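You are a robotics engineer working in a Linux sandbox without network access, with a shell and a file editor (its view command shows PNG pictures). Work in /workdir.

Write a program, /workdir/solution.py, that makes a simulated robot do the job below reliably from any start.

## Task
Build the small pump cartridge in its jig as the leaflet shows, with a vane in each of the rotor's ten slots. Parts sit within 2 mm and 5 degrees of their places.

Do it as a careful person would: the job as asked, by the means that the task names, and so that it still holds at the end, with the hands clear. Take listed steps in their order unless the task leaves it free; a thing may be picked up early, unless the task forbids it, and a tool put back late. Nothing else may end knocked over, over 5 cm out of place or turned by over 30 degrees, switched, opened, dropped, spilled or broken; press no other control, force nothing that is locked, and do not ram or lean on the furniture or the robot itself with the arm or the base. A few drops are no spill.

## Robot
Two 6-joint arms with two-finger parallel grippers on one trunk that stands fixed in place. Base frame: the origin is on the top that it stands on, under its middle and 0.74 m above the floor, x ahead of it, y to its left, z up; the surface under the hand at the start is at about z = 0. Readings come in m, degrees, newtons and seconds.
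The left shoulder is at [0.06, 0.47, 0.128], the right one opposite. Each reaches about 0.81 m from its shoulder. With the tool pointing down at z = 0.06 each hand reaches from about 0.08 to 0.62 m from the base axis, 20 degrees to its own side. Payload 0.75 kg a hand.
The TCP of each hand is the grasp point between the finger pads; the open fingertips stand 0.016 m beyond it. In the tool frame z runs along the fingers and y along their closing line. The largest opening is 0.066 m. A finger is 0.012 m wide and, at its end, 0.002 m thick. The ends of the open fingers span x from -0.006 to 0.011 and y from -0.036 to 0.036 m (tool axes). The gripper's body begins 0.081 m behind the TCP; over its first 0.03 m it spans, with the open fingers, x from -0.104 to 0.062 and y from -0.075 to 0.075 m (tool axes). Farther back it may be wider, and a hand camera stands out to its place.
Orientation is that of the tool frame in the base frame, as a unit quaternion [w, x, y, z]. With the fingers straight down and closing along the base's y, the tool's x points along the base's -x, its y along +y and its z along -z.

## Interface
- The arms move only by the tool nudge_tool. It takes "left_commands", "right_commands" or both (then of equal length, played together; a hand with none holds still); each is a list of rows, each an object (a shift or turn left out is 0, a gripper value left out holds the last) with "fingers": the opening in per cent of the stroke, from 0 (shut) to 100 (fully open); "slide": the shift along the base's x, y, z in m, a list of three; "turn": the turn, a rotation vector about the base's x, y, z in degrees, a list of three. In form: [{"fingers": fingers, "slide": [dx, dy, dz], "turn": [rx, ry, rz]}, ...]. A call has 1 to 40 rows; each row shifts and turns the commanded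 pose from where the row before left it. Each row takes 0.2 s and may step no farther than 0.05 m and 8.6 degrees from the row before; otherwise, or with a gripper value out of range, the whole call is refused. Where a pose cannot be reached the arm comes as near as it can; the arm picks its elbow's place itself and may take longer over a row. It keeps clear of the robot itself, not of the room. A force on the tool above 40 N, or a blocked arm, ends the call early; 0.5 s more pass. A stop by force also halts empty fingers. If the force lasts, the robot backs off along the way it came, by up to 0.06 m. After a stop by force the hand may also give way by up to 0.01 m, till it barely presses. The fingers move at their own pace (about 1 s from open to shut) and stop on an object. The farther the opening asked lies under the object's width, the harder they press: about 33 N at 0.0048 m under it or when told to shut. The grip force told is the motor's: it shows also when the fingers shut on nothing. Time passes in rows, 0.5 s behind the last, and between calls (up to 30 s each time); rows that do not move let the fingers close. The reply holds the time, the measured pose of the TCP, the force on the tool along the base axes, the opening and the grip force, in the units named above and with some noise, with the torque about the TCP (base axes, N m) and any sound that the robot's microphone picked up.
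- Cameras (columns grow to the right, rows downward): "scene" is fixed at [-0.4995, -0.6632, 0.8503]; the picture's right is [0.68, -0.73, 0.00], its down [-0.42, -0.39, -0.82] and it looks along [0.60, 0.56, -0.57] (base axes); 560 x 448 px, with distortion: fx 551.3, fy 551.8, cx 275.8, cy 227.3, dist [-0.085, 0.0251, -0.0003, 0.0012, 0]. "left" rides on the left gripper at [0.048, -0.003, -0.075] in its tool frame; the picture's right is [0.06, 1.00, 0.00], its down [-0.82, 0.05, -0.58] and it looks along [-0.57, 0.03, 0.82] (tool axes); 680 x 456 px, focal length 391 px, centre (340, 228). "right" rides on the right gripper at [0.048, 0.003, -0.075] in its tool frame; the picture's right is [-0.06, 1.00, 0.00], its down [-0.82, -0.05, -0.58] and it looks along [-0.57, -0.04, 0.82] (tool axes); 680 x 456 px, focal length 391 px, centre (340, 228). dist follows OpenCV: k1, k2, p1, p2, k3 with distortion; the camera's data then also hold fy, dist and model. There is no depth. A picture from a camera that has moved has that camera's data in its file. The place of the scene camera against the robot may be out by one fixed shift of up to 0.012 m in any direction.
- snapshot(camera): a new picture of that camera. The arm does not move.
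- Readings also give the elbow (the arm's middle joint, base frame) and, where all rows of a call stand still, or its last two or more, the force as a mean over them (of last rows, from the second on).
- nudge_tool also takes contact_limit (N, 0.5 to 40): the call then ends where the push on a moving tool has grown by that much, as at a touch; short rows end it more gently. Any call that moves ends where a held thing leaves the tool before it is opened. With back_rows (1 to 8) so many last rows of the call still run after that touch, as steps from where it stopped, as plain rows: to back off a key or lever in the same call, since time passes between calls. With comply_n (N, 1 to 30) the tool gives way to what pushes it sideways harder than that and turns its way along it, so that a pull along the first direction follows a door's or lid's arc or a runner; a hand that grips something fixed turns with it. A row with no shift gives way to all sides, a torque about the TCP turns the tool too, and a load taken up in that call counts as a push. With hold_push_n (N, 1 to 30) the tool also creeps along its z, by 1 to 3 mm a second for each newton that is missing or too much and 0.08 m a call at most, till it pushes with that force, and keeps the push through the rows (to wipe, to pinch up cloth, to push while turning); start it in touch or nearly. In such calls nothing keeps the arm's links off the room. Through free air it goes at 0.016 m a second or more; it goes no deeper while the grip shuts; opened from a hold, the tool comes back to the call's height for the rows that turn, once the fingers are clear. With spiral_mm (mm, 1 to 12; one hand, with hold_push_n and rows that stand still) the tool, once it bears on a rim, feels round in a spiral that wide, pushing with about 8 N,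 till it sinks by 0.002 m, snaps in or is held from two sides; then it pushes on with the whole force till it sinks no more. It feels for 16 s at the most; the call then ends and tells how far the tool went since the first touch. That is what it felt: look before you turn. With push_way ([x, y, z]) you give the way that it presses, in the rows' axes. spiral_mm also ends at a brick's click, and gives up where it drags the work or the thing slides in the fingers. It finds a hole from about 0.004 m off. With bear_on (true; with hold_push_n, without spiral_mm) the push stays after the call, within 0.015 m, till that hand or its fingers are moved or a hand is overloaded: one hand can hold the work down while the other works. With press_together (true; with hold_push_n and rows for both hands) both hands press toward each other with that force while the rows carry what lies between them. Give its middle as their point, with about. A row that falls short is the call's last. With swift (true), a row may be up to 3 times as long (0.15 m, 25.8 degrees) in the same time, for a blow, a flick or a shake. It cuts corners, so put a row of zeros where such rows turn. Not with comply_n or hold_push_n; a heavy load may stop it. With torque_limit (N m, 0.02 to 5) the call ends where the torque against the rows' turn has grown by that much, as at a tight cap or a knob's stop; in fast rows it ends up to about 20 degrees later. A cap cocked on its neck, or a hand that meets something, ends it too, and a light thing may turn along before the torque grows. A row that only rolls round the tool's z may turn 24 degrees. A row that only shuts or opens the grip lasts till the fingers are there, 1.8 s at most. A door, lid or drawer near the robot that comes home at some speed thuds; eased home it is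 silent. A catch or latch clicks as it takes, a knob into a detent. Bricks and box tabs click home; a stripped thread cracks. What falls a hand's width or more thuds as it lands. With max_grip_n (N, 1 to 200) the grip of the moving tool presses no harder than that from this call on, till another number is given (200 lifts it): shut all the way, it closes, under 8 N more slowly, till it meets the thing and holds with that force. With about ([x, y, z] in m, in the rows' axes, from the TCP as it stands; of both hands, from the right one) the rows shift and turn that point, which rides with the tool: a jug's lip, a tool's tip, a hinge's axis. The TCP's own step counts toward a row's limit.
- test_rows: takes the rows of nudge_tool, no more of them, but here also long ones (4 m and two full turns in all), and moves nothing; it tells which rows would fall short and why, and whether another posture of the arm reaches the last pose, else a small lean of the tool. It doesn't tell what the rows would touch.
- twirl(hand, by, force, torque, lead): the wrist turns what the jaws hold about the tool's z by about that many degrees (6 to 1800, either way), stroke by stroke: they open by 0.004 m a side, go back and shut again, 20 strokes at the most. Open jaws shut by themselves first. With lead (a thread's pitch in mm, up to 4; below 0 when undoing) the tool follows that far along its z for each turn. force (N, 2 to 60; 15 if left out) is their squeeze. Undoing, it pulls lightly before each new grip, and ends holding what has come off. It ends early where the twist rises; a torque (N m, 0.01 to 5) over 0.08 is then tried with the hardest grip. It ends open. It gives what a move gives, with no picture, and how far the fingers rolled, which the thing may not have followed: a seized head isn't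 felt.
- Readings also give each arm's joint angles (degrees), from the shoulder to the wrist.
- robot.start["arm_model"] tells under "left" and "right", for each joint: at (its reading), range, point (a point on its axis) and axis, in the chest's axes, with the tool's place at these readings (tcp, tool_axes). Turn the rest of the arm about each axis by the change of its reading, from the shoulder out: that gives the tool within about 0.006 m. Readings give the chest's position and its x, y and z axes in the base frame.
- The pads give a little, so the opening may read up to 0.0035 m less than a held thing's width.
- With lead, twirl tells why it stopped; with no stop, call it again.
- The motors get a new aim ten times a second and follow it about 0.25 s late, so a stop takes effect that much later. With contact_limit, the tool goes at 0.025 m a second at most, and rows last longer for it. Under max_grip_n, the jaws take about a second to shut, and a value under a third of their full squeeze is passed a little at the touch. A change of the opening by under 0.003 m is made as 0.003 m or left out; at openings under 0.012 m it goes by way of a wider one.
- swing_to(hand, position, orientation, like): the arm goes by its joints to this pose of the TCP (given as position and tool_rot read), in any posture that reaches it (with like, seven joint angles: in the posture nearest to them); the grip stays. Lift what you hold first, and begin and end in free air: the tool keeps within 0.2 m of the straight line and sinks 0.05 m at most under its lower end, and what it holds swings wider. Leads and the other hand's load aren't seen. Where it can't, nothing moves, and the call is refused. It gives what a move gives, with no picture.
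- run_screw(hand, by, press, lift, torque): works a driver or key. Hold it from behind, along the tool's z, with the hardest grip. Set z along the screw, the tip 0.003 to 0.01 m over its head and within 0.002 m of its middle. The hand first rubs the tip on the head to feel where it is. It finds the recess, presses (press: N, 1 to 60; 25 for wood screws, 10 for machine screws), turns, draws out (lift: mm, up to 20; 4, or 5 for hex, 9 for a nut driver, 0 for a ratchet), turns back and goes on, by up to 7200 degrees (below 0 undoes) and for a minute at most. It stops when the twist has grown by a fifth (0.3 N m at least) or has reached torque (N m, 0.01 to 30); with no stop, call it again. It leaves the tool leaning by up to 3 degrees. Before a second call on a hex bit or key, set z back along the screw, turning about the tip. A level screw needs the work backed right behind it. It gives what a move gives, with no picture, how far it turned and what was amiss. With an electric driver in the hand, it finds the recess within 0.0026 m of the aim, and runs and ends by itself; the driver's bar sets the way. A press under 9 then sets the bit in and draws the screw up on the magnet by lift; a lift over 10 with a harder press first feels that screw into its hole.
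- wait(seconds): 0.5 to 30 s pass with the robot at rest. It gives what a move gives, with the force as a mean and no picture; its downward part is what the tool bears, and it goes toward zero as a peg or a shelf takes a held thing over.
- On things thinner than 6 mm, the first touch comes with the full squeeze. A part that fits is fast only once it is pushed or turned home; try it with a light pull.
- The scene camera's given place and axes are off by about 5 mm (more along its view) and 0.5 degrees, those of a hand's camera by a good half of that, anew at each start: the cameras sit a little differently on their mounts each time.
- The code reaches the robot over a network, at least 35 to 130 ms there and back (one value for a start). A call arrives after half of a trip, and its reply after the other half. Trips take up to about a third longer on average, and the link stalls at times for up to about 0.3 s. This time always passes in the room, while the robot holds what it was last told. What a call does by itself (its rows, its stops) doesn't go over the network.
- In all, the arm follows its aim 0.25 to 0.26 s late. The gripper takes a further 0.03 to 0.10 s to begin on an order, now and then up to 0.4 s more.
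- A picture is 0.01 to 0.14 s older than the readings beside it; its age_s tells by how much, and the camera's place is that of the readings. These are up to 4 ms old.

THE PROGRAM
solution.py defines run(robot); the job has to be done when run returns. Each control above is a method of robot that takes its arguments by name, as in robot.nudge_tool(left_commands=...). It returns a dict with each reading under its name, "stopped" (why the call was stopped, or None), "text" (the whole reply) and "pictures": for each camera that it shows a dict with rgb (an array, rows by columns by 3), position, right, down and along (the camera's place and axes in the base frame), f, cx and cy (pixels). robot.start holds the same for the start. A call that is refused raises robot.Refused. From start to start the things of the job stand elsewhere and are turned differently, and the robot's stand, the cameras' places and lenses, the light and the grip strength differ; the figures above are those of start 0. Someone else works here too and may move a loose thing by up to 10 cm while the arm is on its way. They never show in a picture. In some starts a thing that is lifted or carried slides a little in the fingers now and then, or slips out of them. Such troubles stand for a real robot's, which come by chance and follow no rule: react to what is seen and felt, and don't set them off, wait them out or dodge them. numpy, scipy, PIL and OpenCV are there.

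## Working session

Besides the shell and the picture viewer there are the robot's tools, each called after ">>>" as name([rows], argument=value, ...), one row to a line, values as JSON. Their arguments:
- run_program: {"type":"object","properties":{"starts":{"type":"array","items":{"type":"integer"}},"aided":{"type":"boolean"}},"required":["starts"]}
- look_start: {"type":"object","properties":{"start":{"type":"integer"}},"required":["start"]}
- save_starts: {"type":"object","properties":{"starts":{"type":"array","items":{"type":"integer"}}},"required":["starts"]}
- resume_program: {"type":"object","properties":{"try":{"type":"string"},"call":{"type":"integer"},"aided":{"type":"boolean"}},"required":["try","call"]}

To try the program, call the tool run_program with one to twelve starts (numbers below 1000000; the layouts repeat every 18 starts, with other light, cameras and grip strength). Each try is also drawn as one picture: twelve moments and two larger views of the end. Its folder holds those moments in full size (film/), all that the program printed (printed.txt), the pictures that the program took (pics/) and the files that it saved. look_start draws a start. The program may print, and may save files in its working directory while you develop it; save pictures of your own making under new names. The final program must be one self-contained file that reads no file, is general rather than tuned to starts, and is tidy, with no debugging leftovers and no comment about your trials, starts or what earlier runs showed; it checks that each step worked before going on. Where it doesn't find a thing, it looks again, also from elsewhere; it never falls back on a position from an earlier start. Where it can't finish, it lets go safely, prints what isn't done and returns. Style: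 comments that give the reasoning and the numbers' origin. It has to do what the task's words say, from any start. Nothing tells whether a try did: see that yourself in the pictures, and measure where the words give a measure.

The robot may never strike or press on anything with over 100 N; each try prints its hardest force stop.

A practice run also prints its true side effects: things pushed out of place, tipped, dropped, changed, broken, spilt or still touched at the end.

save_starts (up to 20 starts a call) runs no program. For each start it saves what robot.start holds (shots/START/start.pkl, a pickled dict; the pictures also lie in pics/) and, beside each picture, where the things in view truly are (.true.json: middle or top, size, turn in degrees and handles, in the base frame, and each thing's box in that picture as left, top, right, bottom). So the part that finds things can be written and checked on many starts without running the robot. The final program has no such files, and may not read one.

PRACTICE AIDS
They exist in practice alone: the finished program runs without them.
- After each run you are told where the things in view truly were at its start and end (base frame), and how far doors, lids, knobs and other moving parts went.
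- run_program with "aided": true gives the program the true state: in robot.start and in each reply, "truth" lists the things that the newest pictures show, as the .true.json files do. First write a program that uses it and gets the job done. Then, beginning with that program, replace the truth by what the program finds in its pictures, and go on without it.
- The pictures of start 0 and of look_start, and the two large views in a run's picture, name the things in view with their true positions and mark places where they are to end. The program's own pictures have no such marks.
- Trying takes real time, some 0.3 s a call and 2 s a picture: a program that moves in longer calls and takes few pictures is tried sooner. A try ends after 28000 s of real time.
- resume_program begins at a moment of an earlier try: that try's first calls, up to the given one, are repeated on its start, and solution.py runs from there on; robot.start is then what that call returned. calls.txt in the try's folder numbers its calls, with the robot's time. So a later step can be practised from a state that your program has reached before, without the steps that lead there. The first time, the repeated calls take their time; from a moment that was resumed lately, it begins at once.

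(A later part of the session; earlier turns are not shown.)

```bash
cd /workdir && cat src/c_vision.py
```

```text
# ---------------------------------------------------------------- finding things in a picture

Sighting = namedtuple("Sighting", "pose score seen")   # score: how well the edges agree, 0 to 1


def best_of(shape, sightings):
    """One that is mostly hidden counts for less."""
    return max(sightings, key=lambda s: s.score * min(1.0, s.seen / (0.4 * len(shape.edges))),
               default=Sighting(None, 0.0, 0))


def has_room(shape, T, others):
    """Whether a thing could lie so, rather than in the bench or in other bodies."""
    core = apply(T, shape.edges[:, :3] * [0.97, 0.97, 0.6] + UP * 0.2 * shape.faces[-1])
    return core[:, 2].min() > -5 and all(other.solid(apply(inv(place), core)).mean() < 0.2 for other, place in others)


class View:
    """A picture from a hand's camera, with the pose of that camera."""

    def __init__(self, picture, tool, mount, opening):
        self.rgb = picture["rgb"].astype(np.float32)
        self.smooth = cv2.GaussianBlur(self.rgb, (0, 0), 0.7)
        self.focal = picture["f"]
        self.middle = np.array([picture["cx"], picture["cy"]]) - 0.5
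        self.size = np.array(self.rgb.shape[1::-1])
        self.tool, self.mount = tool, mount
        self.free = np.ones(self.rgb.shape[:2], np.uint8)
        if opening is not None:
            self.mask_fingers(opening)

    @property
    def camera(self):
        return self.tool @ self.mount

    def foreseen(self, tool):
        """The same view from another pose of the tool, to tell what would be seen from there."""
        view = copy.copy(self)
        view.tool = tool
        return view

    def mask_fingers(self, opening):
        """Each finger hides a wedge, and its carriage all that lies beside and below that."""
        for side in (-1, 1):
            corners = finger_corners(opening, side)
            outline = self.project(apply(self.tool, corners))
            root = outline[-2] + 1.9 * (outline[-1] - outline[-2])
            outward = 900 * unit(self.project(apply(self.tool, corners[-1] + [0, side, 0])) - outline[-1])
            polygon = np.vstack([outline[1] + 3 * (outline[0] - outline[1]), outline[1:-1], root,
                                 root + outward, root + outward + [0, 900]])
            cv2.fillPoly(self.free, [np.round(polygon).astype(np.int32)], 0)
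        self.free = cv2.erode(self.free, np.ones((5, 5), np.uint8))

    def project(self, points):
        local = apply(inv(self.camera), points)
        return local[..., :2] / np.maximum(local[..., 2:], 1.0) * self.focal + self.middle

    def shows(self, pixels, border=3):
        inside = ((pixels > border) & (pixels < self.size - 1 - border)).all(-1)
        column, row = np.moveaxis(np.clip(pixels, 0, self.size - 1).astype(int), -1, 0)
        return inside & (self.free[row, column] > 0)

    def colours(self, pixels, picture=None):
        pixels = pixels.astype(np.float32)
        return cv2.remap(self.smooth if picture is None else picture, pixels[..., 0], pixels[..., 1],
                         cv2.INTER_CUBIC, borderMode=cv2.BORDER_REPLICATE)

    def unhidden(self, points, bodies):
        """Which points have a clear line to the camera past the bodies (shape, pose)."""
        ways = unit(self.camera[:3, 3] - points)
        clear = self.shows(self.project(points))
        for shape, T in bodies:
            first = np.maximum(((apply(T, UP * 20) - points) * ways).sum(1) - 55, 0)
            rays = points[:, None] + (first[:, None] + np.r_[1.2, 2, 3, 4.5, 6:110:2])[..., None] * ways[:, None]
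            clear[clear] = ~shape.solid(apply(inv(T), rays[clear])).any(1)
        return clear

    def outline(self, shape, T, others=()):
        """The edge samples that should be seen: their points in the thing's frame, their
        pixels, the direction to their left in the picture and their dark side."""
        edges = [shape.edges]
        eye = apply(inv(T), self.camera[:3, 3])
        for x, y, radius, low, high in shape.posts:
            way = eye[:2] - (x, y)
            spread = np.degrees(np.arccos(min(1.0, radius / norm(way))))
            for angle in bearing(way) + np.array([-spread, spread]):
                foot = polar(radius, angle) + (x, y, 0)
                edges.append(line(foot + UP * low, foot + UP * high, spacing=3))
        edges = np.vstack(edges)
        edges = edges[self.unhidden(apply(T, edges[:, :3]), [(shape, T), *others])]
        pixels = self.project(apply(T, edges[:, :3]))
        along = unit(self.project(apply(T, edges[:, :3] + 0.1 * edges[:, 3:6])) - pixels)
        return edges[:, :3], pixels, along[:, ::-1] * [1, -1], edges[:, 6]

    def nearest_edges(self, pixels, normals, dark, reach):
        """Offset and contrast of the best edge within reach pixels across each sample."""
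        across = np.arange(-reach - 1, reach + 1.01, 0.5)
        spots = pixels[:, None] + across[:, None] * normals[:, None]
        colours = self.colours(spots)
        slope = colours[:, 2:] - colours[:, :-2]
        contrast = np.linalg.norm(slope, axis=2) * (slope.sum(2) * dark[:, None] <= 0)
        before, here, after = contrast[:, :-2], contrast[:, 1:-1], contrast[:, 2:]
        across = across[2:-2]
        peaks = (here >= before) & (here >= after) & self.shows(spots[:, 2:-2], 1)
        merit = np.sqrt(here) * peaks * np.exp(-0.5 * (across / (0.8 * reach)) ** 2)
        best = np.arange(len(pixels)), merit.argmax(1)
        bend = np.minimum(before[best] - 2 * here[best] + after[best], -1e-6)
        offset = across[best[1]] + 0.5 * np.clip(0.5 * (before[best] - after[best]) / bend, -0.5, 0.5)
        return offset, here[best] * (merit[best] > 0)

    def agreement(self, pixels, normals, dark):
        """The share of samples that lie on an edge of their own direction, less those across one."""
        offset, contrast = self.nearest_edges(pixels, normals, dark, 2.5)
        spots = pixels + offset[:, None] * normals
        along = normals[:, ::-1] * [1, -1]
        sides = self.colours(spots[:, None] + 0.5 * np.stack([along, -along], 1))
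        lengthwise = ((sides[:, 0] - sides[:, 1]) ** 2).sum(1)
        straight = (contrast ** 2 - lengthwise) / (contrast ** 2 + lengthwise + 25)
        return float(np.mean(straight * np.exp(-0.5 * offset ** 2)))

    def fit(self, shape, guess, slack, others=(), reaches=(6, 4, 3, 2, 2), start=None):
        """Pulls a thing's outline onto the picture's edges. slack holds how far the pose may
        lie from the guess: along and about the guess's own x, y and z."""
        T = guess if start is None else start
        stiffness = 1.0 / np.square(slack)
        for reach in reaches:
            points, pixels, normals, dark = self.outline(shape, T, others)
            if len(points) < 12:
                return Sighting(T, 0.0, 0)
            offset, contrast = self.nearest_edges(pixels, normals, dark, reach)
            found = pixels + offset[:, None] * normals
            trust = np.clip((contrast - 4) / 20, 0, 1)

            def misses(twist):
                return ((self.project(apply(guess @ nudged(np.eye(4), twist), points)) - found) * normals).sum(1)
            twist = twist_to(np.eye(4), inv(guess) @ T)
            miss = misses(twist)
            slopes = np.column_stack([(misses(twist + step) - miss) / 0.01 for step in 0.01 * np.eye(6)])
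            change = np.zeros(6)
            for scale in (reach / 2, reach / 4, reach / 5):
                weighted = slopes.T * (trust / (1 + ((miss + slopes @ change) / scale) ** 2))
                change = -np.linalg.solve(weighted @ slopes + np.diag(stiffness), weighted @ miss + stiffness * twist)
            T = guess @ nudged(np.eye(4), twist + change)
        points, pixels, normals, dark = self.outline(shape, T, others)
        if len(points) < 12:
            return Sighting(T, 0.0, 0)
        return Sighting(T, self.agreement(pixels, normals, dark), len(points))

    def edge_directions(self, frame, z, grid):
        """The picture as seen from straight above on one plane, reduced to the direction of
        its edges: a complex number of twice that angle, so that either polarity counts."""
        x, y = np.meshgrid(grid, grid)
        pixels = self.project(apply(frame, np.dstack([x, y, np.full(x.shape, z)])))
        distance = norm(apply(frame, UP * z) - self.camera[:3, 3])
        blurred = cv2.GaussianBlur(self.rgb, (0, 0), max(0.6, 0.45 * (grid[1] - grid[0]) * self.focal / distance))
        plan = self.colours(pixels, blurred)
        slope = (cv2.Sobel(plan, -1, 1, 0) + 1j * cv2.Sobel(plan, -1, 0, 1)) / 8
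        shown = cv2.erode(self.shows(pixels).astype(np.uint8), np.ones((3, 3), np.uint8))
        return (slope ** 2).sum(2) / ((abs(slope) ** 2).sum(2) + 40) * shown

    def search(self, shape, frame, radius, yaws, count=1, cell=1.2):
        """The likeliest poses, each with its merit, of a thing that stands on the frame's plane
        within radius of its origin, by correlating edge directions."""
        half = int((radius + np.hypot(*shape.edges[:, :2].T).max()) / cell) + 2
        size = cv2.getOptimalDFTSize(2 * half)
        grid = (np.arange(size) - half) * cell
        spectra = [np.fft.fft2(self.edge_directions(frame, z, grid)) for z in shape.faces]
        scores = []
        for yaw in yaws:
            total = 0
            for z, spectrum in zip(shape.faces, spectra):
                edges = moved(shape.edges[shape.edges[:, 2] == z], level((0, 0, 0), yaw))
                kernel = np.zeros((size, size), np.complex64)
                column, row = np.round(edges[:, :2].T / cell).astype(int)
                np.add.at(kernel, (row, column), -(edges[:, 3] + 1j * edges[:, 4]) ** 2)
                total = total + spectrum * np.fft.fft2(kernel).conj()
            scores.append(np.fft.ifft2(total).real)
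        best, best_yaw = np.max(scores, 0), np.argmax(scores, 0)
        best[np.hypot(*np.meshgrid(grid, grid)) > radius] = 0
        poses = []
        for _ in range(count):
            row, column = np.unravel_index(best.argmax(), best.shape)
            poses.append((best[row, column], frame @ level((grid[column], grid[row], 0), yaws[best_yaw[row, column]])))
            best[np.hypot(*np.meshgrid(grid - grid[column], grid - grid[row])) < 12] = 0
        return poses

    def find(self, shape, frame, radius, slack, yaw_range=180, others=(), count=1, cell=1.2):
        """Search, then fit; the best sighting."""
        reach = min(yaw_range, shape.period / 2)
        yaws = np.linspace(-reach, reach, 2 * int(reach / 3.5) + 1)
        return best_of(shape, [self.fit(shape, guess, slack, others)
                               for _, guess in self.search(shape, frame, radius, yaws, count, cell)])

    def find_askew(self, shape, centre, radius, heights, others):
        """Finds a round part that may lie on something or lean on it. Its circles alone
        pick the likely heights and tilts; only for those is its turn searched."""
        circles = shape._replace(edges=repeated([shape.edges], np.arange(12) * shape.period / 12))
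        tilts = [polar(tilt, 360 * i / count) for tilt, count in ((0, 1), (9, 6), (18, 10), (28, 14), (40, 16))
                 for i in range(count)]
        guesses = [guess for height in heights for tilt in tilts
                   for guess in self.search(circles, pose((*centre[:2], height), rot(tilt)), radius, [0], 2, 2.0)]
        picked = []
        for _, guess in sorted(guesses, key=lambda pair: -pair[0]):
            if len(picked) < 20 and has_room(shape, guess, others):
                picked += [guess] * (sum(norm((guess - T)[:3, 3]) < 20 for T in picked) < 5)
        sightings = [self.find(shape, T, 4, [10, 10, 15, 10, 10, 10], others=others) for T in picked]
        return best_of(shape, [s for s in sightings if has_room(shape, s.pose, others)])
```

```bash
cd /workdir && cat src/d_arm.py src/e_bench.py
```

```text
# ---------------------------------------------------------------- the arms

JOINTS = [0, 1, 3, 4, 5, 6]       # of the seven readings, the third belongs to no joint
STROKE = 66.0
TRAVEL_HEIGHT = 150.0             # of the TCP: whatever hangs from it then clears the pins by 25 mm
# Friction: a moving joint trails its command by this much, and rests while the command is nearer.
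PLAY = np.array([0.18, 0.63, 0.45, 0.22, 0.28, 0.32])
BASE_LIMIT = 77.5                 # turned a degree less than this, an arm meets the robot's body
# The gripper's rail, bracket and camera in the tool frame, as the other hand's camera shows them.
GRIPPER_BODY = np.array([[x, y, -81] for x in (-22, 22) for y in range(-75, 76, 25)]
                        + [[x, y, -102] for x in (-104, -75, -45) for y in (-40, 0, 40)]
                        + [[x, y, z] for x, z in ((44, -68), (64, -80)) for y in (-15, 15)])


def gripper_hull(opening):
    """Points on the outside of the gripper and its fingers, in the tool frame."""
    fingers = [[x, side * (opening / 2 + y), z] for side in (-1, 1)
               for x, y, z in ((-2, 2, 15), (9, 2, 15), (-12, 15, -15), (14, 15, -15), (-20, 35, -45), (22, 35, -45))]
    return np.vstack([GRIPPER_BODY, fingers])


class Chain:
    """An arm's kinematics."""

    def __init__(self, model, chest):
        self.home = np.array(model["at"])[JOINTS]
        self.limits = np.array(model["range"])[JOINTS]
        self.limits[0, 1] = BASE_LIMIT
        self.limits[2, 0] += 33   # this bend in the elbow keeps 15 mm of reach in hand for the command's lead
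        self.points = np.array(model["point"])[JOINTS] * 1000 + chest
        self.axes = unit(np.array(model["axis"])[JOINTS])
        self.tool = pose(np.array(model["tcp"]) * 1000 + chest,
                         Rotation.from_matrix(np.array(model["tool_axes"]).T).as_matrix())
        self.shoulder = self.points[1]

    def forward(self, angles):
        """The tool's pose and its Jacobian."""
        T, points, axes = np.eye(4), [], []
        for point, axis, change in zip(self.points, self.axes, angles - self.home):
            points.append(apply(T, point))
            axes.append(T[:3, :3] @ axis)
            turn = rot(axis * change)
            T = T @ pose(point - turn @ point, turn)
        T = T @ self.tool
        return T, np.vstack([np.radians(np.cross(axes, T[:3, 3] - np.array(points))).T, np.transpose(axes)])

    def solve(self, goal):
        """Joint angles for a pose in the elbow-up posture, or None if it is out of reach."""
        angles = np.array([bearing(goal[:3, 3] - self.shoulder) * self.axes[0, 2], 0, 80, 0, 100, 0])
        T, jacobian = self.forward(angles)
        angles[5] += wrap(yaw_of(goal @ inv(T))) * np.sign(jacobian[5, 5])
        for _ in range(16):
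            T, jacobian = self.forward(angles)
            miss = twist_to(T, goal)
            if norm(miss) < 0.01:
                return np.r_[angles[:5], wrap(angles[5])]
            change = np.linalg.solve(jacobian.T @ jacobian + 1e-3 * np.eye(6), jacobian.T @ miss)
            angles += change * min(1.0, 25 / abs(change).max())
        return None

    def margin(self, angles):
        """Degrees to the nearest joint limit."""
        return min((angles - self.limits[:, 0]).min(), (self.limits[:, 1] - angles).min())


class Arm:
    """One arm with its camera. self.pose is the TCP's reading, corrected by the joint offsets
    found so far. Every move is sent as the difference between a goal and that pose, so sag and
    friction make the arm stop short rather than overshoot."""

    def __init__(self, robot, side):
        self.robot, self.side = robot, side
        self.sign = 1 if side == "left" else -1
        self.chain = Chain(robot.start["arm_model"][side], np.array(robot.start["chest position"]) * 1000)
        self.offsets, self.mount_known = np.zeros(6), False
        self.jig = None           # where this arm, once calibrated, sees the jig; the two differ by up to 25 mm
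        self.holding = 0.0        # the opening, while something is held
        self.lead = np.zeros(6)   # how far each joint's command is ahead of it, apart from the sag
        self.shunned = []         # poses that it failed to get to
        along = unit(np.array([-0.5738, 0.0345 * self.sign, 0.8183]))
        down = unit(np.cross(along, [0.06 * self.sign, 0.9982, 0]))
        self.mount = pose([47.6, -2.9 * self.sign, -75.7], np.array([np.cross(down, along), down, along]).T)
        self.note(robot.start)
        self.calibrate_mount(robot.start["pictures"][side])

    def note(self, reply):
        w, x, y, z = reply[f"{self.side}_tool_rot"]
        self.reading = pose(np.array(reply[f"{self.side}_position"]) * 1000,
                            Rotation.from_quat([x, y, z, w]).as_matrix())
        self.angles = np.array(reply[f"{self.side}_joint angles"])[JOINTS]
        self.opening = reply[f"{self.side}_gripper_width"] * 1000
        self.force = np.array(reply[f"{self.side}_force"])
        self.halted = reply["stopped"]
        self.stopped = self.halted or next((reply[key] for key in reply if "out of reach" in key), None)
        self.reply = reply  #D

    def corrected(self, reading, angles, offsets):
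        return reading @ inv(self.chain.forward(angles)[0]) @ self.chain.forward(angles + offsets)[0]

    @property
    def pose(self):
        return self.corrected(self.reading, self.angles, self.offsets)

    # ------------------------------------------------------------ moving

    def in_joints(self, twists):
        return np.linalg.solve(self.chain.forward(self.angles)[1], np.transpose(twists)).T

    def play(self, twists, opening=None, rest=1):
        """Sends one row for each twist, then some that stand still while the arm catches up."""
        rows = [{"slide": (twist[:3] / 1000).tolist(), "turn": twist[3:].tolist()} for twist in twists]
        rows += [{} for _ in range(rest)]
        if opening is not None:
            rows[0]["fingers"] = float(np.clip(100 * opening / STROKE, 0, 100))
            self.holding = 0.0
        before = self.reading
        for first in range(0, len(rows), 40):
            try:
                self.note(self.robot.nudge_tool(**{f"{self.side}_commands": rows[first:first + 40]}))
            except self.robot.Refused as refusal:
                raise Trouble(f"a move was refused: {refusal}") from refusal
            if self.stopped:
                break
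        self.track_lead(self.in_joints(np.reshape(twists, (-1, 6))), self.in_joints(twist_to(before, self.reading)))
        if self.opening < 0.6 * self.holding:
            self.holding = 0.0
            raise Slip("it slipped out of the fingers")
        if self.halted:
            raise Halt(self.halted)

    def track_lead(self, steps, went):
        """Over a short move the readings tell the lead; over a long one the sag changes too much."""
        if self.stopped:
            self.lead = np.zeros(6)
        elif abs(steps).sum(0).max() < 3:
            lead = np.clip(self.lead + steps.sum(0) - went, -1.2 * PLAY, 1.2 * PLAY)
            self.lead = np.where(abs(went) > 0.25, (lead + PLAY * np.sign(went)) / 2, lead)
        else:
            for step in steps:
                self.lead = np.clip(self.lead + step, -PLAY, PLAY)

    def slack(self, twist):
        """The row that takes up the play of those joints that the twist is going to move."""
        wanted = self.in_joints(twist)
        way = np.sign(wanted)
        missing = way * np.maximum(PLAY - way * self.lead, 0) * np.minimum(abs(wanted) / 0.12, 1)
        return self.chain.forward(self.angles)[1] @ missing

    def creep(self, twist, step=3.0):
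        """A short, straight move, slow enough for the arm not to swing on at its end."""
        count = int(max(norm(twist[:3]) / step, norm(twist[3:]) / 3)) + 1
        self.play([self.slack(twist)] + [twist / count] * count)

    def lift(self, height):
        self.creep(np.r_[UP * max(height, 0), 0, 0, 0], step=6)

    def come_down(self, goal, tolerance, tries=6):
        """Steps down to a pose, correcting sideways on the way. Turning back up would cost the
        shoulder's whole play and shake the rest, so the pose may end a little low."""
        for _ in range(tries):
            miss = twist_to(self.pose, goal)
            if norm(miss[:2]) < tolerance and miss[2] > -1.5 and norm(miss[3:]) < 1:
                break
            miss[2] = min(0.0, miss[2] if miss[2] > -4 else 0.75 * miss[2])
            self.creep(miss)

    def go(self, *goals, speed=35.0, opening=None):
        """Legs through the goals, eased in and out. A short leg is straight. A long one swings as
        the joints do, which keeps them inside their ranges, but its height changes evenly."""
        path, angles = [self.reading], self.angles
        for goal in goals:
            end = self.chain.solve(goal)
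            if end is None:
                raise Trouble(f"the {self.side} arm cannot reach {np.round(goal[:3, 3])}")
            end = end - self.offsets
            here, there = path[-1], self.chain.forward(end)[0]
            rounding = twist_to(self.chain.forward(angles)[0], here)
            way = twist_to(here, there)
            count = int(1.5 * max(norm(way[:3]) / speed, max(norm(way[3:]), *abs(end - angles)[3:]) / 7)) + 1
            for t in np.arange(1, count + 1) / count:
                t = t * t * (3 - 2 * t)
                T = nudged(self.chain.forward(angles + t * (end - angles))[0], rounding * (1 - t))
                even = slice(0 if norm(way[:2]) < 40 else 2, 3)
                T[even, 3] = here[even, 3] + t * way[even]
                path.append(T)
            angles = end
        twists = []
        for a, b in zip(path, path[1:]):
            twist = twist_to(a, b)
            parts = int(max(norm(twist[:3]) / 49, norm(twist[3:]) / 8.4)) + 1
            twists += [twist / parts] * parts
        self.play(twists, opening)

    def travel(self, goal, opening=None):
        """Up, across above everything on the bench, and down to the goal. At the edge of its
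        reach the arm may break off a row; it then goes on from there."""
        for _ in range(4):
            here = self.pose
            corners = [at_height(T, TRAVEL_HEIGHT) for T in (here, goal) if T[2, 3] < TRAVEL_HEIGHT - 12]
            if norm((goal - here)[:2, 3]) < 25 and norm(rotvec(goal @ inv(here))) < 20:
                corners = []
            try:
                self.go(*[T for T in corners if self.chain.solve(T) is not None], goal, opening=opening)
            except Halt:
                self.lift(TRAVEL_HEIGHT - self.pose[2, 3])
                continue
            if not self.stopped or norm((goal - self.pose)[:3, 3]) < 20:
                return
        self.shunned.append(goal)
        raise Trouble(f"the {self.side} arm does not get there")

    def grip(self, opening):
        """Moves the fingers alone and waits until they stand still."""
        self.play([], opening, rest=2)
        for _ in range(4):
            before = self.opening
            self.play([], rest=1)
            if abs(self.opening - before) < 0.3:
                break

    def take_hold(self, width):
        """Shuts the fingers on something of about that width."""
        self.grip(0.0)
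        if abs(self.opening - width) > min(3.0, 0.6 * width):
            raise Trouble(f"the fingers shut to {self.opening:.1f} mm instead of {width:.1f} mm")
        self.holding = self.opening

    def let_go(self, lift):
        """Opens just enough to come free, as other things may stand close by, and draws back."""
        self.grip(max(14.0, self.opening + 11))
        self.lift(lift)

    # ------------------------------------------------------------ choosing poses

    def strain(self, goal, heavy=False):
        """How awkward a pose is for the joints; infinite if it is out of reach. With the elbow bent
        by under 50 degrees and a heavy part in the hand, friction alone reads as the 40 N that end a move."""
        angles = self.chain.solve(goal)
        margin = 0 if angles is None else self.chain.margin(angles - self.offsets)
        if margin < 2.5:
            return np.inf
        failures = sum(norm(twist_to(T, goal) * [1, 1, 0.3, 1, 1, 1]) < 30 for T in self.shunned)
        return (2 * max(0, 8 - margin) + 0.02 * abs(angles - self.angles).sum()
                + 0.12 * heavy * max(0, 70 - angles[2]) ** 2 + 80 * failures)

    def aimed_at(self, point, distance, yaw, lean):
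        """The tool pose that shows a point in the free part of the picture, above the fingertips."""
        axes = pointing_down(yaw, lean)
        ray = self.mount[:3, :3] @ unit(np.array([0, -0.2, 1]))
        return pose(point - axes @ (self.mount[:3, 3] + distance * ray), axes)

    # ------------------------------------------------------------ seeing

    def look(self):
        self.play([])   # a picture may be older than the readings, so stand still first
        picture = self.robot.snapshot(camera=self.side)["pictures"][self.side]
        if not self.mount_known and self.opening > STROKE - 1:
            self.calibrate_mount(picture)
        return View(picture, self.pose, self.mount, self.opening)

    def calibrate_mount(self, picture):
        """The camera sits some 2 mm differently each time; the open fingers' outline tells how."""
        view = View(picture, np.eye(4), self.mount, None)
        fingers = view.fit(finger_shape(self.opening), np.eye(4), [3, 3, 3, 0.25, 0.25, 0.25],
                           reaches=(30, 20, 12, 8, 5, 3, 2, 2))
        if fingers.score > 0.8:
            self.mount, self.mount_known = inv(fingers.pose) @ self.mount, True

    def calibrate_joints(self, records):
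        """Finds the joint offsets under which all sightings of one thing agree and show it level
        on the bench. A record is a reading, its joint angles and the thing in the tool frame.
        Returns the thing's pose."""
        def misses(x):
            landmark = level(x[6:9], x[9])
            errors = [twist_to(landmark, self.corrected(reading, angles, x[:6]) @ thing) / [0.4, 0.4, 0.4, 0.3, 0.3, 0.2]
                      for reading, angles, thing in records]
            return np.r_[np.ravel(errors), x[:6] / [1, 1, 1, 2, 2, 2], x[8] / 4]
        first = records[0][0] @ records[0][2]
        x = least_squares(misses, np.r_[self.offsets, first[:3, 3], yaw_of(first)], loss="soft_l1").x
        self.offsets = x[:6]
        return level(x[6:9], x[9])



# ---------------------------------------------------------------- keeping track of the bench

ROUGH = [20, 20, 10, 4, 4, 10]      # slack of a fit before the arm is calibrated
LEVEL = [20, 20, 5, 0.7, 0.7, 10]   # and after, for a thing that stands on the bench
WIDE = (16, 12, 8, 6, 4, 3, 2, 2)   # reaches of a fit that may start 4 mm off
GOOD = 0.55                         # true fits score 0.5 to 0.9; wrong ones that a wide search turns up, 0.5 at most
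FAIR = 0.42                         # where a thing is expected and missing, the fit scores under 0.3
# Spots to look at, likely ones first; a picture from 330 mm shows about 130 mm round each.
SURVEY = {"left": [(260, 120), (260, 300), (110, 160), (390, 150), (390, 320), (110, 340), (260, 470), (400, 470)],
          "right": [(240, -100), (380, -50), (130, -150), (140, 0), (260, -250), (390, -250), (110, -320)]}
# What the gripper has to keep clear of: half sizes of a box, the radius of a rim round it, its top.
BULK = {"jig": (0, 0, 46, PIN_TOP), "rotor": (0, 0, 31, BODY), "ring": (0, 0, 46, BODY),
        "cover": (0, 0, 46, BOSS_TOP), "block": (24, 62, 0, 38), "mast": (0, 0, 40, 500),
        "left base": (0, 0, 60, 180), "right base": (0, 0, 60, 180)}


class Bench:
    """Knows where things were last seen, and finds them again."""

    def __init__(self, robot):
        self.arms = [Arm(robot, "left"), Arm(robot, "right")]
        self.places = {f"{arm.side} base": at_height(pose(arm.chain.shoulder), 0) for arm in self.arms}
        self.places["mast"] = np.eye(4)
        self.active = None

    def park(self, arm):
        arm.play([])
        arm.travel(pose([250, 390 * arm.sign, 240], pointing_down(0)))

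    def use(self, arm):
        """Sends the other arm out of the way."""
        if self.active is not arm:
            self.park(next(other for other in self.arms if other is not arm))
            self.active = arm
            if arm.jig is not None:
                self.places["jig"] = arm.jig
            arm.play([])

    def cost(self, arm, goal, opening=STROKE, ignoring=()):
        """How awkward a pose is: for the joints, and by how near the gripper comes to things.
        The leaflet leans back at the far side of the bench, so reaching there costs too."""
        hull = apply(goal, gripper_hull(opening))
        total = arm.strain(goal) + 0.5 * max(0, (hull[:, 0] - 0.5 * hull[:, 2]).max() - 370)
        total += 4 * max(0, 15 - apply(goal, GRIPPER_BODY)[:, 2].min())
        for name, place in self.places.items():
            if name not in ignoring:
                *half, rim, top = BULK[name]
                local = apply(inv(place), hull)
                beside = np.linalg.norm(np.maximum(abs(local[:, :2]) - half, 0), axis=1) - rim
                total += 4 * max(0, 15 - np.maximum(beside, local[:, 2] - top).min())
        return total

    def look_at(self, arm, point, distance, earlier=()):
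        """A view of a point from a convenient pose, as unlike the earlier views as may be; or None."""
        options = []
        for lean in (10, -10, -28):
            for yaw in range(0, 360, 30):
                T = arm.aimed_at(point, distance, yaw, lean)
                apart = [norm(twist_to(T, view.tool) * [1, 1, 1, 0.5, 0.5, 0.5]) for view in earlier]
                cost = self.cost(arm, T)
                if cost < 70:
                    options.append((cost + 0.2 * abs(lean - 10) - 0.3 * min(apart + [120]), T))
        if not options:
            return None
        self.use(arm)
        try:
            arm.travel(min(options, key=lambda option: option[0])[1], opening=STROKE)
        except Trouble:
            return None
        return arm.look()

    def views_of(self, arm, point, distances):
        """Views of a point, one after another as they are asked for, each from elsewhere."""
        views = []
        for distance in distances:
            view = self.look_at(arm, point, distance, views)
            if view is not None:
                views.append(view)
                yield view

    def spot(self, view, shape, near, radius, slack, cell):
        """Notes a thing's place if the view shows most of it, standing within radius of a point.
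        Ring, cover and plate share their outline and holes, so it must also fit better than those."""
        sighting = view.find(shape, level((*near[:2], 0), 0), radius, slack, count=4, cell=cell)
        if sighting.score < GOOD or sighting.seen < 0.45 * len(shape.edges):
            return False
        if shape is RING or shape is COVER:
            for twin in (JIG, COVER if shape is RING else RING):
                if view.find(twin, at_height(upright(sighting.pose), 0), 50, slack, cell=cell).score > sighting.score:
                    return False
        self.places[shape.name] = sighting.pose if slack is LEVEL else upright(sighting.pose)
        return True

    def survey(self, shapes):
        """Looks over the bench, spot by spot, until all the shapes are found; then once more, from
        nearer and from other sides."""
        missing, earlier = list(shapes), []
        arms = sorted(self.arms, key=lambda arm: arm is not (self.active or self.arms[0]))
        for distance in (330, 270):
            for arm in arms:
                for x, y in SURVEY[arm.side]:
                    view = self.look_at(arm, np.array([x, y, 20.0]), distance, earlier if distance < 300 else ())
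                    if view is not None:
                        earlier.append(view)
                        missing = [shape for shape in missing if not self.spot(view, shape, (x, y), 220, ROUGH, 2.0)]
                    if not missing:
                        return
        raise Trouble("cannot find the " + ", ".join(shape.name for shape in missing))

    def locate(self, arm, shape, others=()):
        """Looks for a thing round its last place, as it may have been moved, or have fallen onto
        the others; then everywhere."""
        last = self.places[shape.name][:3, 3] * [1, 1, 0]
        for view in self.views_of(arm, last + UP * shape.faces[-1], (220, 300, 260)):
            if self.spot(view, shape, last, 130, LEVEL, 1.5):
                return
            if others:
                sighting = view.find_askew(shape, last, 110, range(0, 85, 14), others)
                print('askew', None if sighting.pose is None else P(sighting.pose), sighting.score, sighting.seen)  #D
                if sighting.score > GOOD:
                    self.places[shape.name] = sighting.pose
                    return
        self.survey([shape])

    def calibrate(self, arm, shape):
        """Looks at the jig from several sides to find the arm's joint offsets."""
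        records = []
        for view in self.views_of(arm, apply(self.places["jig"], UP * shape.faces[-1]), (230, 200, 190, 200, 160)):
            sighting = view.find(shape, self.places["jig"], 60, ROUGH, yaw_range=12, count=2, cell=1.5)
            if sighting.score > GOOD:
                records.append((arm.reading, arm.angles, inv(view.tool) @ sighting.pose))
                self.places["jig"] = arm.calibrate_joints(records)
        if len(records) < 3:
            raise Trouble(f"the {arm.side} camera does not show the jig well")
        arm.jig = self.places["jig"]
```

```bash
cd /workdir && cat src/f_parts.py
```

```text
# ---------------------------------------------------------------- putting one thing into another

PUSH = 7.0      # how far the command goes below a rim; the arm presses with about 1 N for each mm
ENTERED = 3.5   # sunk this far below the rim, a thing is in: heights are seen to about 1 mm
IN_HAND = [2, 2, 2, 3, 3, 3]
# The pins' chamfers catch a hole from 1.2 mm off, so spots 1.5 mm apart leave no gap.
SPOTS = [np.zeros(2)] + [polar(1.5, angle)[:2] for angle in range(0, 360, 60)]


def grasp_at(point, depth, yaw, lean):
    """The tool pose that has the pads reach depth below a point on a thing's top."""
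    axes = pointing_down(yaw, lean)
    return pose(point - UP * depth / 2 - axes @ (FINGERTIP - UP * depth / 2), axes)


def reach_for(arm, goal, back, tolerance):
    """Brings the open fingers down on both sides of a thing, from the shift back."""
    arm.come_down(pose(back) @ goal, 0.9)
    arm.come_down(goal, tolerance, tries=4)
    print('at grasp', twist_to(goal, arm.pose))  #D
    if arm.pose[2, 3] > goal[2, 3] + 3:
        arm.shunned.append(goal)
        raise Trouble("the fingers do not get down beside it")


def see_held(view, shape, held):
    """A held thing's pose in the tool frame. It can only have slid along the pads or turned between them."""
    slides = [(0, 0)] + [(down, turn) for down in (0, 4, 8) for turn in (0, 8, -8, 16, -16) if down or turn]
    best = Sighting(None, 0.0, 0)
    for down, turn in slides:
        slid = raised(view.tool @ pose(axes=rot([0, turn, 0])) @ held, -down)
        best = max(best, view.fit(shape, slid, IN_HAND, reaches=WIDE), key=lambda s: s.score)
        if best.score > GOOD:
            break
    if best.score < FAIR:
        raise Trouble("it does not sit in the fingers as it should")
    print('held', twist_to(np.eye(4), inv(view.tool @ held) @ best.pose))  #D
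    return inv(view.tool) @ best.pose


def touch_down(arm, goal):
    """Lines up just above the pose at which a held thing meets its hole, and pushes lightly past it."""
    arm.come_down(raised(goal, 3), 0.6)
    print('  entry', twist_to(goal, arm.pose))  #D
    arm.creep(twist_to(arm.pose, raised(goal, -PUSH)), step=1.5)


def feel_in(arm, rim, held):
    """Lowers a held part to the pose rim, where it meets the pins or the shaft. Each move scatters
    by about 0.6 mm, so where it stays on them it is slid round under a light push. Returns whether
    it went in."""
    touch_down(arm, rim @ inv(held))
    command = -PUSH
    for spot in np.repeat(SPOTS, 3, axis=0):
        miss = apply(rim, (*spot, 0)) - (arm.pose @ held)[:3, 3]
        print('  feel', spot, twist_to(np.eye(4), inv(rim) @ arm.pose @ held), arm.force)  #D
        if miss[2] > ENTERED:
            return True
        if norm(miss[:2]) > 0.35:
            way = np.r_[miss[:2] * min(1.0, 1.5 / norm(miss[:2])), 0, 0, 0, 0]
            way += arm.slack(way)
            way[2] = min(0.0, -miss[2] - PUSH - command)
            command += way[2]
            count = int(norm(way[:3]) / 0.6) + 1
            arm.play([way / count] * count)
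    return (arm.pose @ held)[2, 3] < rim[2, 3] - ENTERED


def sink(arm, height, push=2 * PUSH, command=np.inf):
    """Lets the tool down to a height, or until it bears on something with about push newtons, and
    returns how far it stays above. A slight rocking keeps a close fit from wedging."""
    command = min(command, arm.pose[2, 3])
    for attempt in range(8):
        left = arm.pose[2, 3] - height
        print('  sink', round(left, 1), round(command - height, 1), PT(arm.pose), arm.force)  #D
        way = min(left, push, command - arm.pose[2, 3] + push)
        if left < 1 or way < 1:
            break
        count = int(way / 1.5) + 1
        rocking = [np.r_[0, 0, 0, polar(0.6 * (attempt > 1), 90 * row)] for row in range(4 * (count // 4))]
        rocking += [np.zeros(6)] * (count % 4)
        arm.play([np.r_[-UP * way / count, 0, 0, 0] + rock for rock in rocking])
        command -= way
    return arm.pose[2, 3] - height


# ---------------------------------------------------------------- rotor, ring and cover

# built: how it looks in its place; top, width: of what is gripped; depth: how far the fingertips
# reach below that top; opening: of the fingers before; seat: the height of its underside when built
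# in; entry: the height at which it first meets the jig; release: how far above its seat it is let
# go (the finger in the ring's bore cannot pass the rotor; the others are pressed down lightly)
Part = namedtuple("Part", "shape built top width depth opening seat entry release")
PARTS = {"rotor": Part(ROTOR, ROTOR, BODY, 62.0, 18.0, STROKE, PLATE_TOP, SHAFT_TOP - 2, -3.0),
         "ring": Part(RING, FILLED_RING, BODY, 12.9, 13.0, 30.0, PLATE_TOP, PIN_TOP, 15.0),
         "cover": Part(COVER, COVER, BOSS_TOP, 36.6, 11.0, 52.0, STACK_TOP, PIN_TOP, -3.0)}
Plan = namedtuple("Plan", "cost arm grasp turn")


def grasps_for(part):
    """Ways to hold a part, in its own frame. Rotor and boss are held across; the ring is too wide
    for that and is held by its wall. The tool may lean about the line along which it closes."""
    for lean in (0, 10, -10, 18, -18, 25, -25, 32, -32, 40, -40, 48, -48):
        for yaw in range(0, 360, 15):
            if part.shape is not RING:
                yield grasp_at(UP * part.top, part.depth, yaw, lean), 0.5 * abs(lean)
                continue
            for side in (-90, 90):
                way = polar(1, yaw + side)
                wall = (RING_RADIUS + 1 / norm(way[:2] / RING_BORE)) / 2
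                yield grasp_at(UP * part.top + way * wall, part.depth, yaw, lean), 0.5 * abs(lean) + 6 * abs(way[0])


class Builder(Bench):
    """Puts the large parts on the plate."""

    def __init__(self, robot):
        super().__init__(robot)
        self.built = {}     # name: the part's shape and its pose on the plate

    def stack(self, without=()):
        """The plate with what is built on it."""
        return combined([(PLATE, np.eye(4))] + [body for name, body in self.built.items() if name not in without])

    def ready(self, arm):
        self.use(arm)
        if arm.jig is None:
            self.calibrate(arm, self.stack() if self.built else JIG)

    def see_jig(self, view, others=(), loaded=False):
        """Renews the jig's place from a view, if that shows it well. The rotor may have turned, so
        it is left out as soon as the ring gives enough edges. Past a large part too little of the
        jig shows to tell its distance, so its height and tilt are then taken as known."""
        shape, jig = self.stack(["rotor"] if "ring" in self.built else []), upright(self.active.jig)
        slack = [3, 3, 0.15, 0.15, 0.15, 0.7] if loaded else [5, 5, 4, 0.7, 0.7, 1.5]
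        if len(view.outline(shape, jig, others)[0]) < 60:
            return False
        sighting = view.fit(shape, jig, slack, others, WIDE)
        if sighting.score < GOOD:
            sighting = max(sighting, view.find(shape, jig, 20, slack, 7, others, count=3), key=lambda s: s.score)
        if sighting.score < FAIR or sighting.seen < 50:
            return False
        self.places["jig"] = sighting.pose
        if not loaded:
            self.active.jig = sighting.pose
        return True

    def plan(self, part):
        """The best arm, grasp and turn for taking a part from its place to the jig."""
        place, jig, name = self.places[part.shape.name], self.places["jig"], part.shape.name
        best = Plan(np.inf, None, None, None)
        for arm in self.arms:
            if norm(place[:2, 3] - arm.chain.shoulder[:2]) > 700:
                continue
            for grasp, cost in grasps_for(part):
                cost += (arm is not self.active) * 5
                if cost < best.cost:
                    cost += self.cost(arm, place @ grasp, part.opening, [name])
                if cost < best.cost:
                    cost += arm.strain(at_height(place @ grasp, TRAVEL_HEIGHT), heavy=True)
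                for turn in np.arange(90 if part.shape is ROTOR else 0, 450, part.shape.period):
                    if cost >= best.cost:
                        break
                    goal = jig @ level(UP * part.seat, turn) @ grasp
                    if part.shape is ROTOR and abs((inv(jig) @ goal)[0, 1]) > 0.6:
                        continue    # the fingers would come down on the pins
                    total = (cost + self.cost(arm, goal, part.opening, [name, "jig"])
                             + arm.strain(at_height(goal, TRAVEL_HEIGHT), heavy=True))
                    if total < best.cost:
                        best = Plan(total, arm, grasp, turn)
        return best

    def take(self, part):
        """Finds a part and grips it. Returns the plan and the part's pose in the tool frame."""
        shape = part.shape
        arm = self.plan(part).arm or self.active
        self.ready(arm)
        self.locate(arm, shape, [(self.stack(), self.places["jig"])])
        plan = self.plan(part)
        arm = plan.arm
        if arm is None:
            raise Trouble("no arm reaches both it and the jig")
        self.ready(arm)
        print('PLAN', shape.name, plan.cost, arm.side, plan.turn, 'lean', 180 - tilt_of(plan.grasp))  #D
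        arm.travel(raised(self.places[shape.name] @ plan.grasp, part.depth + 35), opening=part.opening)
        sighting = arm.look().find(shape, self.places[shape.name], 15, ROUGH, 5, [(self.stack(), self.places["jig"])])
        if sighting.score < GOOD:
            raise Trouble("it is no longer where it was")
        reach_for(arm, sighting.pose @ plan.grasp, sighting.pose[:3, 2] * (part.depth + 5), 1.5)
        arm.take_hold(part.width)
        return plan, inv(arm.pose) @ sighting.pose

    def put(self, part, plan, held):
        """Carries the held part to the jig and lowers it to its seat."""
        arm, shape = plan.arm, part.shape

        def seat(height):
            return self.places["jig"] @ level(UP * height, plan.turn)

        def blindness(T):
            """The part hides the jig from right above it, so the jig is first seen from beside."""
            seen = view.foreseen(T).outline(self.stack(), self.places["jig"], [(shape, T @ held)])[0]
            return (self.cost(arm, T, ignoring=[shape.name]) + arm.strain(T, heavy=True) - min(len(seen), 200) / 2
                    + 0.5 * norm(((T @ held) - seat(0))[:2, 3]))

        def look():
            nonlocal held
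            view = arm.look()
            held = see_held(view, shape, held)
            return self.see_jig(view, [(shape, view.tool @ held)], loaded=True)
        view = arm.look()
        asides = sorted((nudged(seat(PIN_TOP + 25) @ inv(held), np.r_[polar(far, angle), 0, 0, 0])
                         for far in (45, 70, 100) for angle in range(0, 360, 30)), key=blindness)
        arm.lift(45)
        for aside in asides[:5]:
            try:
                arm.travel(aside)
                seen = look()
                arm.go(seat(PIN_TOP + 22) @ inv(held), speed=15)
                arm.come_down(seat(part.entry + 10) @ inv(held), 1.5, tries=2)
                if (look() or seen) and feel_in(arm, seat(part.entry), held):
                    if sink(arm, (seat(part.seat + part.release) @ inv(held))[2, 3]) < 5:
                        return
            except Halt:
                arm.play([])
            arm.lift(PIN_TOP + 20 - (arm.pose @ held)[2, 3])
        raise Trouble("it does not go in")

    def press(self, arm, point, height):
        """Pushes down with the shut fingertips from above a point until they are at a height."""
        goal = min((grasp_at(point, 0, yaw, lean) for lean in (0, -20) for yaw in range(0, 360, 30)),
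                   key=lambda T: self.cost(arm, T, 0, ["jig"]))
        arm.travel(raised(goal, 25), opening=0.0)
        arm.come_down(raised(goal, 4), 1.0)
        sink(arm, goal[2, 3] + height - point[2])
        arm.lift(45)

    def sits(self, part):
        """Looks whether a part sits in its place. One that hangs on the way there is pressed down."""
        arm, name, presses = self.active, part.shape.name, 0
        self.ready(arm)
        for view in self.views_of(arm, apply(arm.jig, UP * STACK_TOP), (170, 190, 170, 210)):
            jig = upright(arm.jig)
            sighting = best_of(part.built, [
                view.find(part.built, jig @ pose(UP * height), 8, [3, 3, 5, 2, 2, 10],
                          18 if part.shape is ROTOR else 7, [(self.stack(), jig)])
                for height in np.arange(part.seat, part.entry + 1, 7)])
            if sighting.score < FAIR:
                continue
            found = inv(jig) @ sighting.pose
            print('SEATED', name, P(found), sighting.score)  #D
            if found[2, 3] < part.seat + 3 and tilt_of(found) < 4:
                self.built[name] = part.built, level(UP * part.seat, yaw_of(found) if part.shape is ROTOR else 0)
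                self.see_jig(view)
                return True
            if presses == 2 or found[2, 3] > part.entry - 4:
                break
            radius = {"rotor": 16, "ring": 40, "cover": 14}[name]
            point = max(apply(sighting.pose, [[0, y, part.top] for y in (-radius, radius)]), key=lambda p: p[2])
            self.press(arm, point, jig[2, 3] + part.seat + part.top - 3)
            presses += 1
        return False

    def put_back(self, arm, source):
        """Sets a held thing down where it was taken, or failing that where the hand is."""
        try:
            arm.travel(raised(source, 30))
            arm.come_down(raised(source, 15), 0.6)
        finally:
            while arm.pose[2, 3] > source[2, 3] + 30 and sink(arm, arm.pose[2, 3] - 25) < 10:
                pass
            sink(arm, source[2, 3])

    def attempt(self, part):
        """One go at bringing a part to the jig. Its place is noted wherever it leaves the hand."""
        plan, held = self.take(part)
        source = plan.arm.pose
        try:
            self.put(part, plan, held)
        except Trouble:
            if plan.arm.holding:
                plan.arm.shunned.append(source)
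                self.put_back(plan.arm, source)
            raise
        finally:
            self.places[part.shape.name] = at_height(upright(plan.arm.pose @ held), 0)

    def build_in(self, name):
        for _ in range(8):
            try:
                self.attempt(PARTS[name])
            except Trouble as trouble:
                print(f"The {name}: {trouble}.")
            self.active.let_go(45)
            if norm((self.places[name] - self.places["jig"])[:2, 3]) < 30 and self.sits(PARTS[name]):
                del self.places[name]
                return
        raise Trouble(f"the {name} could not be built in")

    def turn_stack(self, arm, turn):
        """Turns the plate with all that is on it, by the cover's boss."""
        cover = PARTS["cover"]
        grasps = [(pose(UP * cover.seat) @ grasp, cost) for grasp, cost in grasps_for(cover)]
        grasp = min(grasps, key=lambda pair: pair[1] + self.cost(arm, arm.jig @ pair[0], cover.opening, ["jig"]))[0]
        arm.travel(raised(arm.jig @ grasp, cover.depth + 35), opening=cover.opening)
        self.see_jig(arm.look())
        reach_for(arm, arm.jig @ grasp, UP * (cover.depth + 5), 1.0)
        arm.take_hold(cover.width)
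        plate, goal = inv(arm.pose) @ arm.jig, arm.jig @ level((0, 0, 0), turn)
        for _ in range(5):
            arm.creep(twist_to(arm.pose, goal @ inv(plate)) * [1, 1, 0, 0, 0, 1], step=1.5)
            print('turned', twist_to(goal, arm.pose @ plate), arm.force)  #D
            if abs(yaw_of(inv(goal) @ arm.pose @ plate)) < 0.5:
                break
        arm.jig = self.places["jig"] = goal
        arm.let_go(45)

    def square_up(self):
        """The plate turns freely in its jig, and a part that goes onto the pins may take it round
        by some degrees. From 2 degrees on it is turned back."""
        arm = self.active
        for view in self.views_of(arm, apply(arm.jig, UP * PLATE_TOP), (200, 220) * 4):
            if not self.see_jig(view):
                continue
            foot = view.find(FOOT, arm.jig, 3, [1, 1, 1, 0.3, 0.3, 10], 25, [(self.stack(), arm.jig)])
            if foot.score > FAIR and foot.seen >= 30:
                turn = yaw_of(inv(arm.jig) @ foot.pose)
                print('SQUARE', round(turn, 1))  #D
                if abs(turn) < 2:
                    return
                try:
                    self.turn_stack(arm, turn)
                except Trouble as trouble:
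                    print(f"The plate: {trouble}.")
                    arm.let_go(45)
        raise Trouble("the plate is not seen to stand square in its jig")
```

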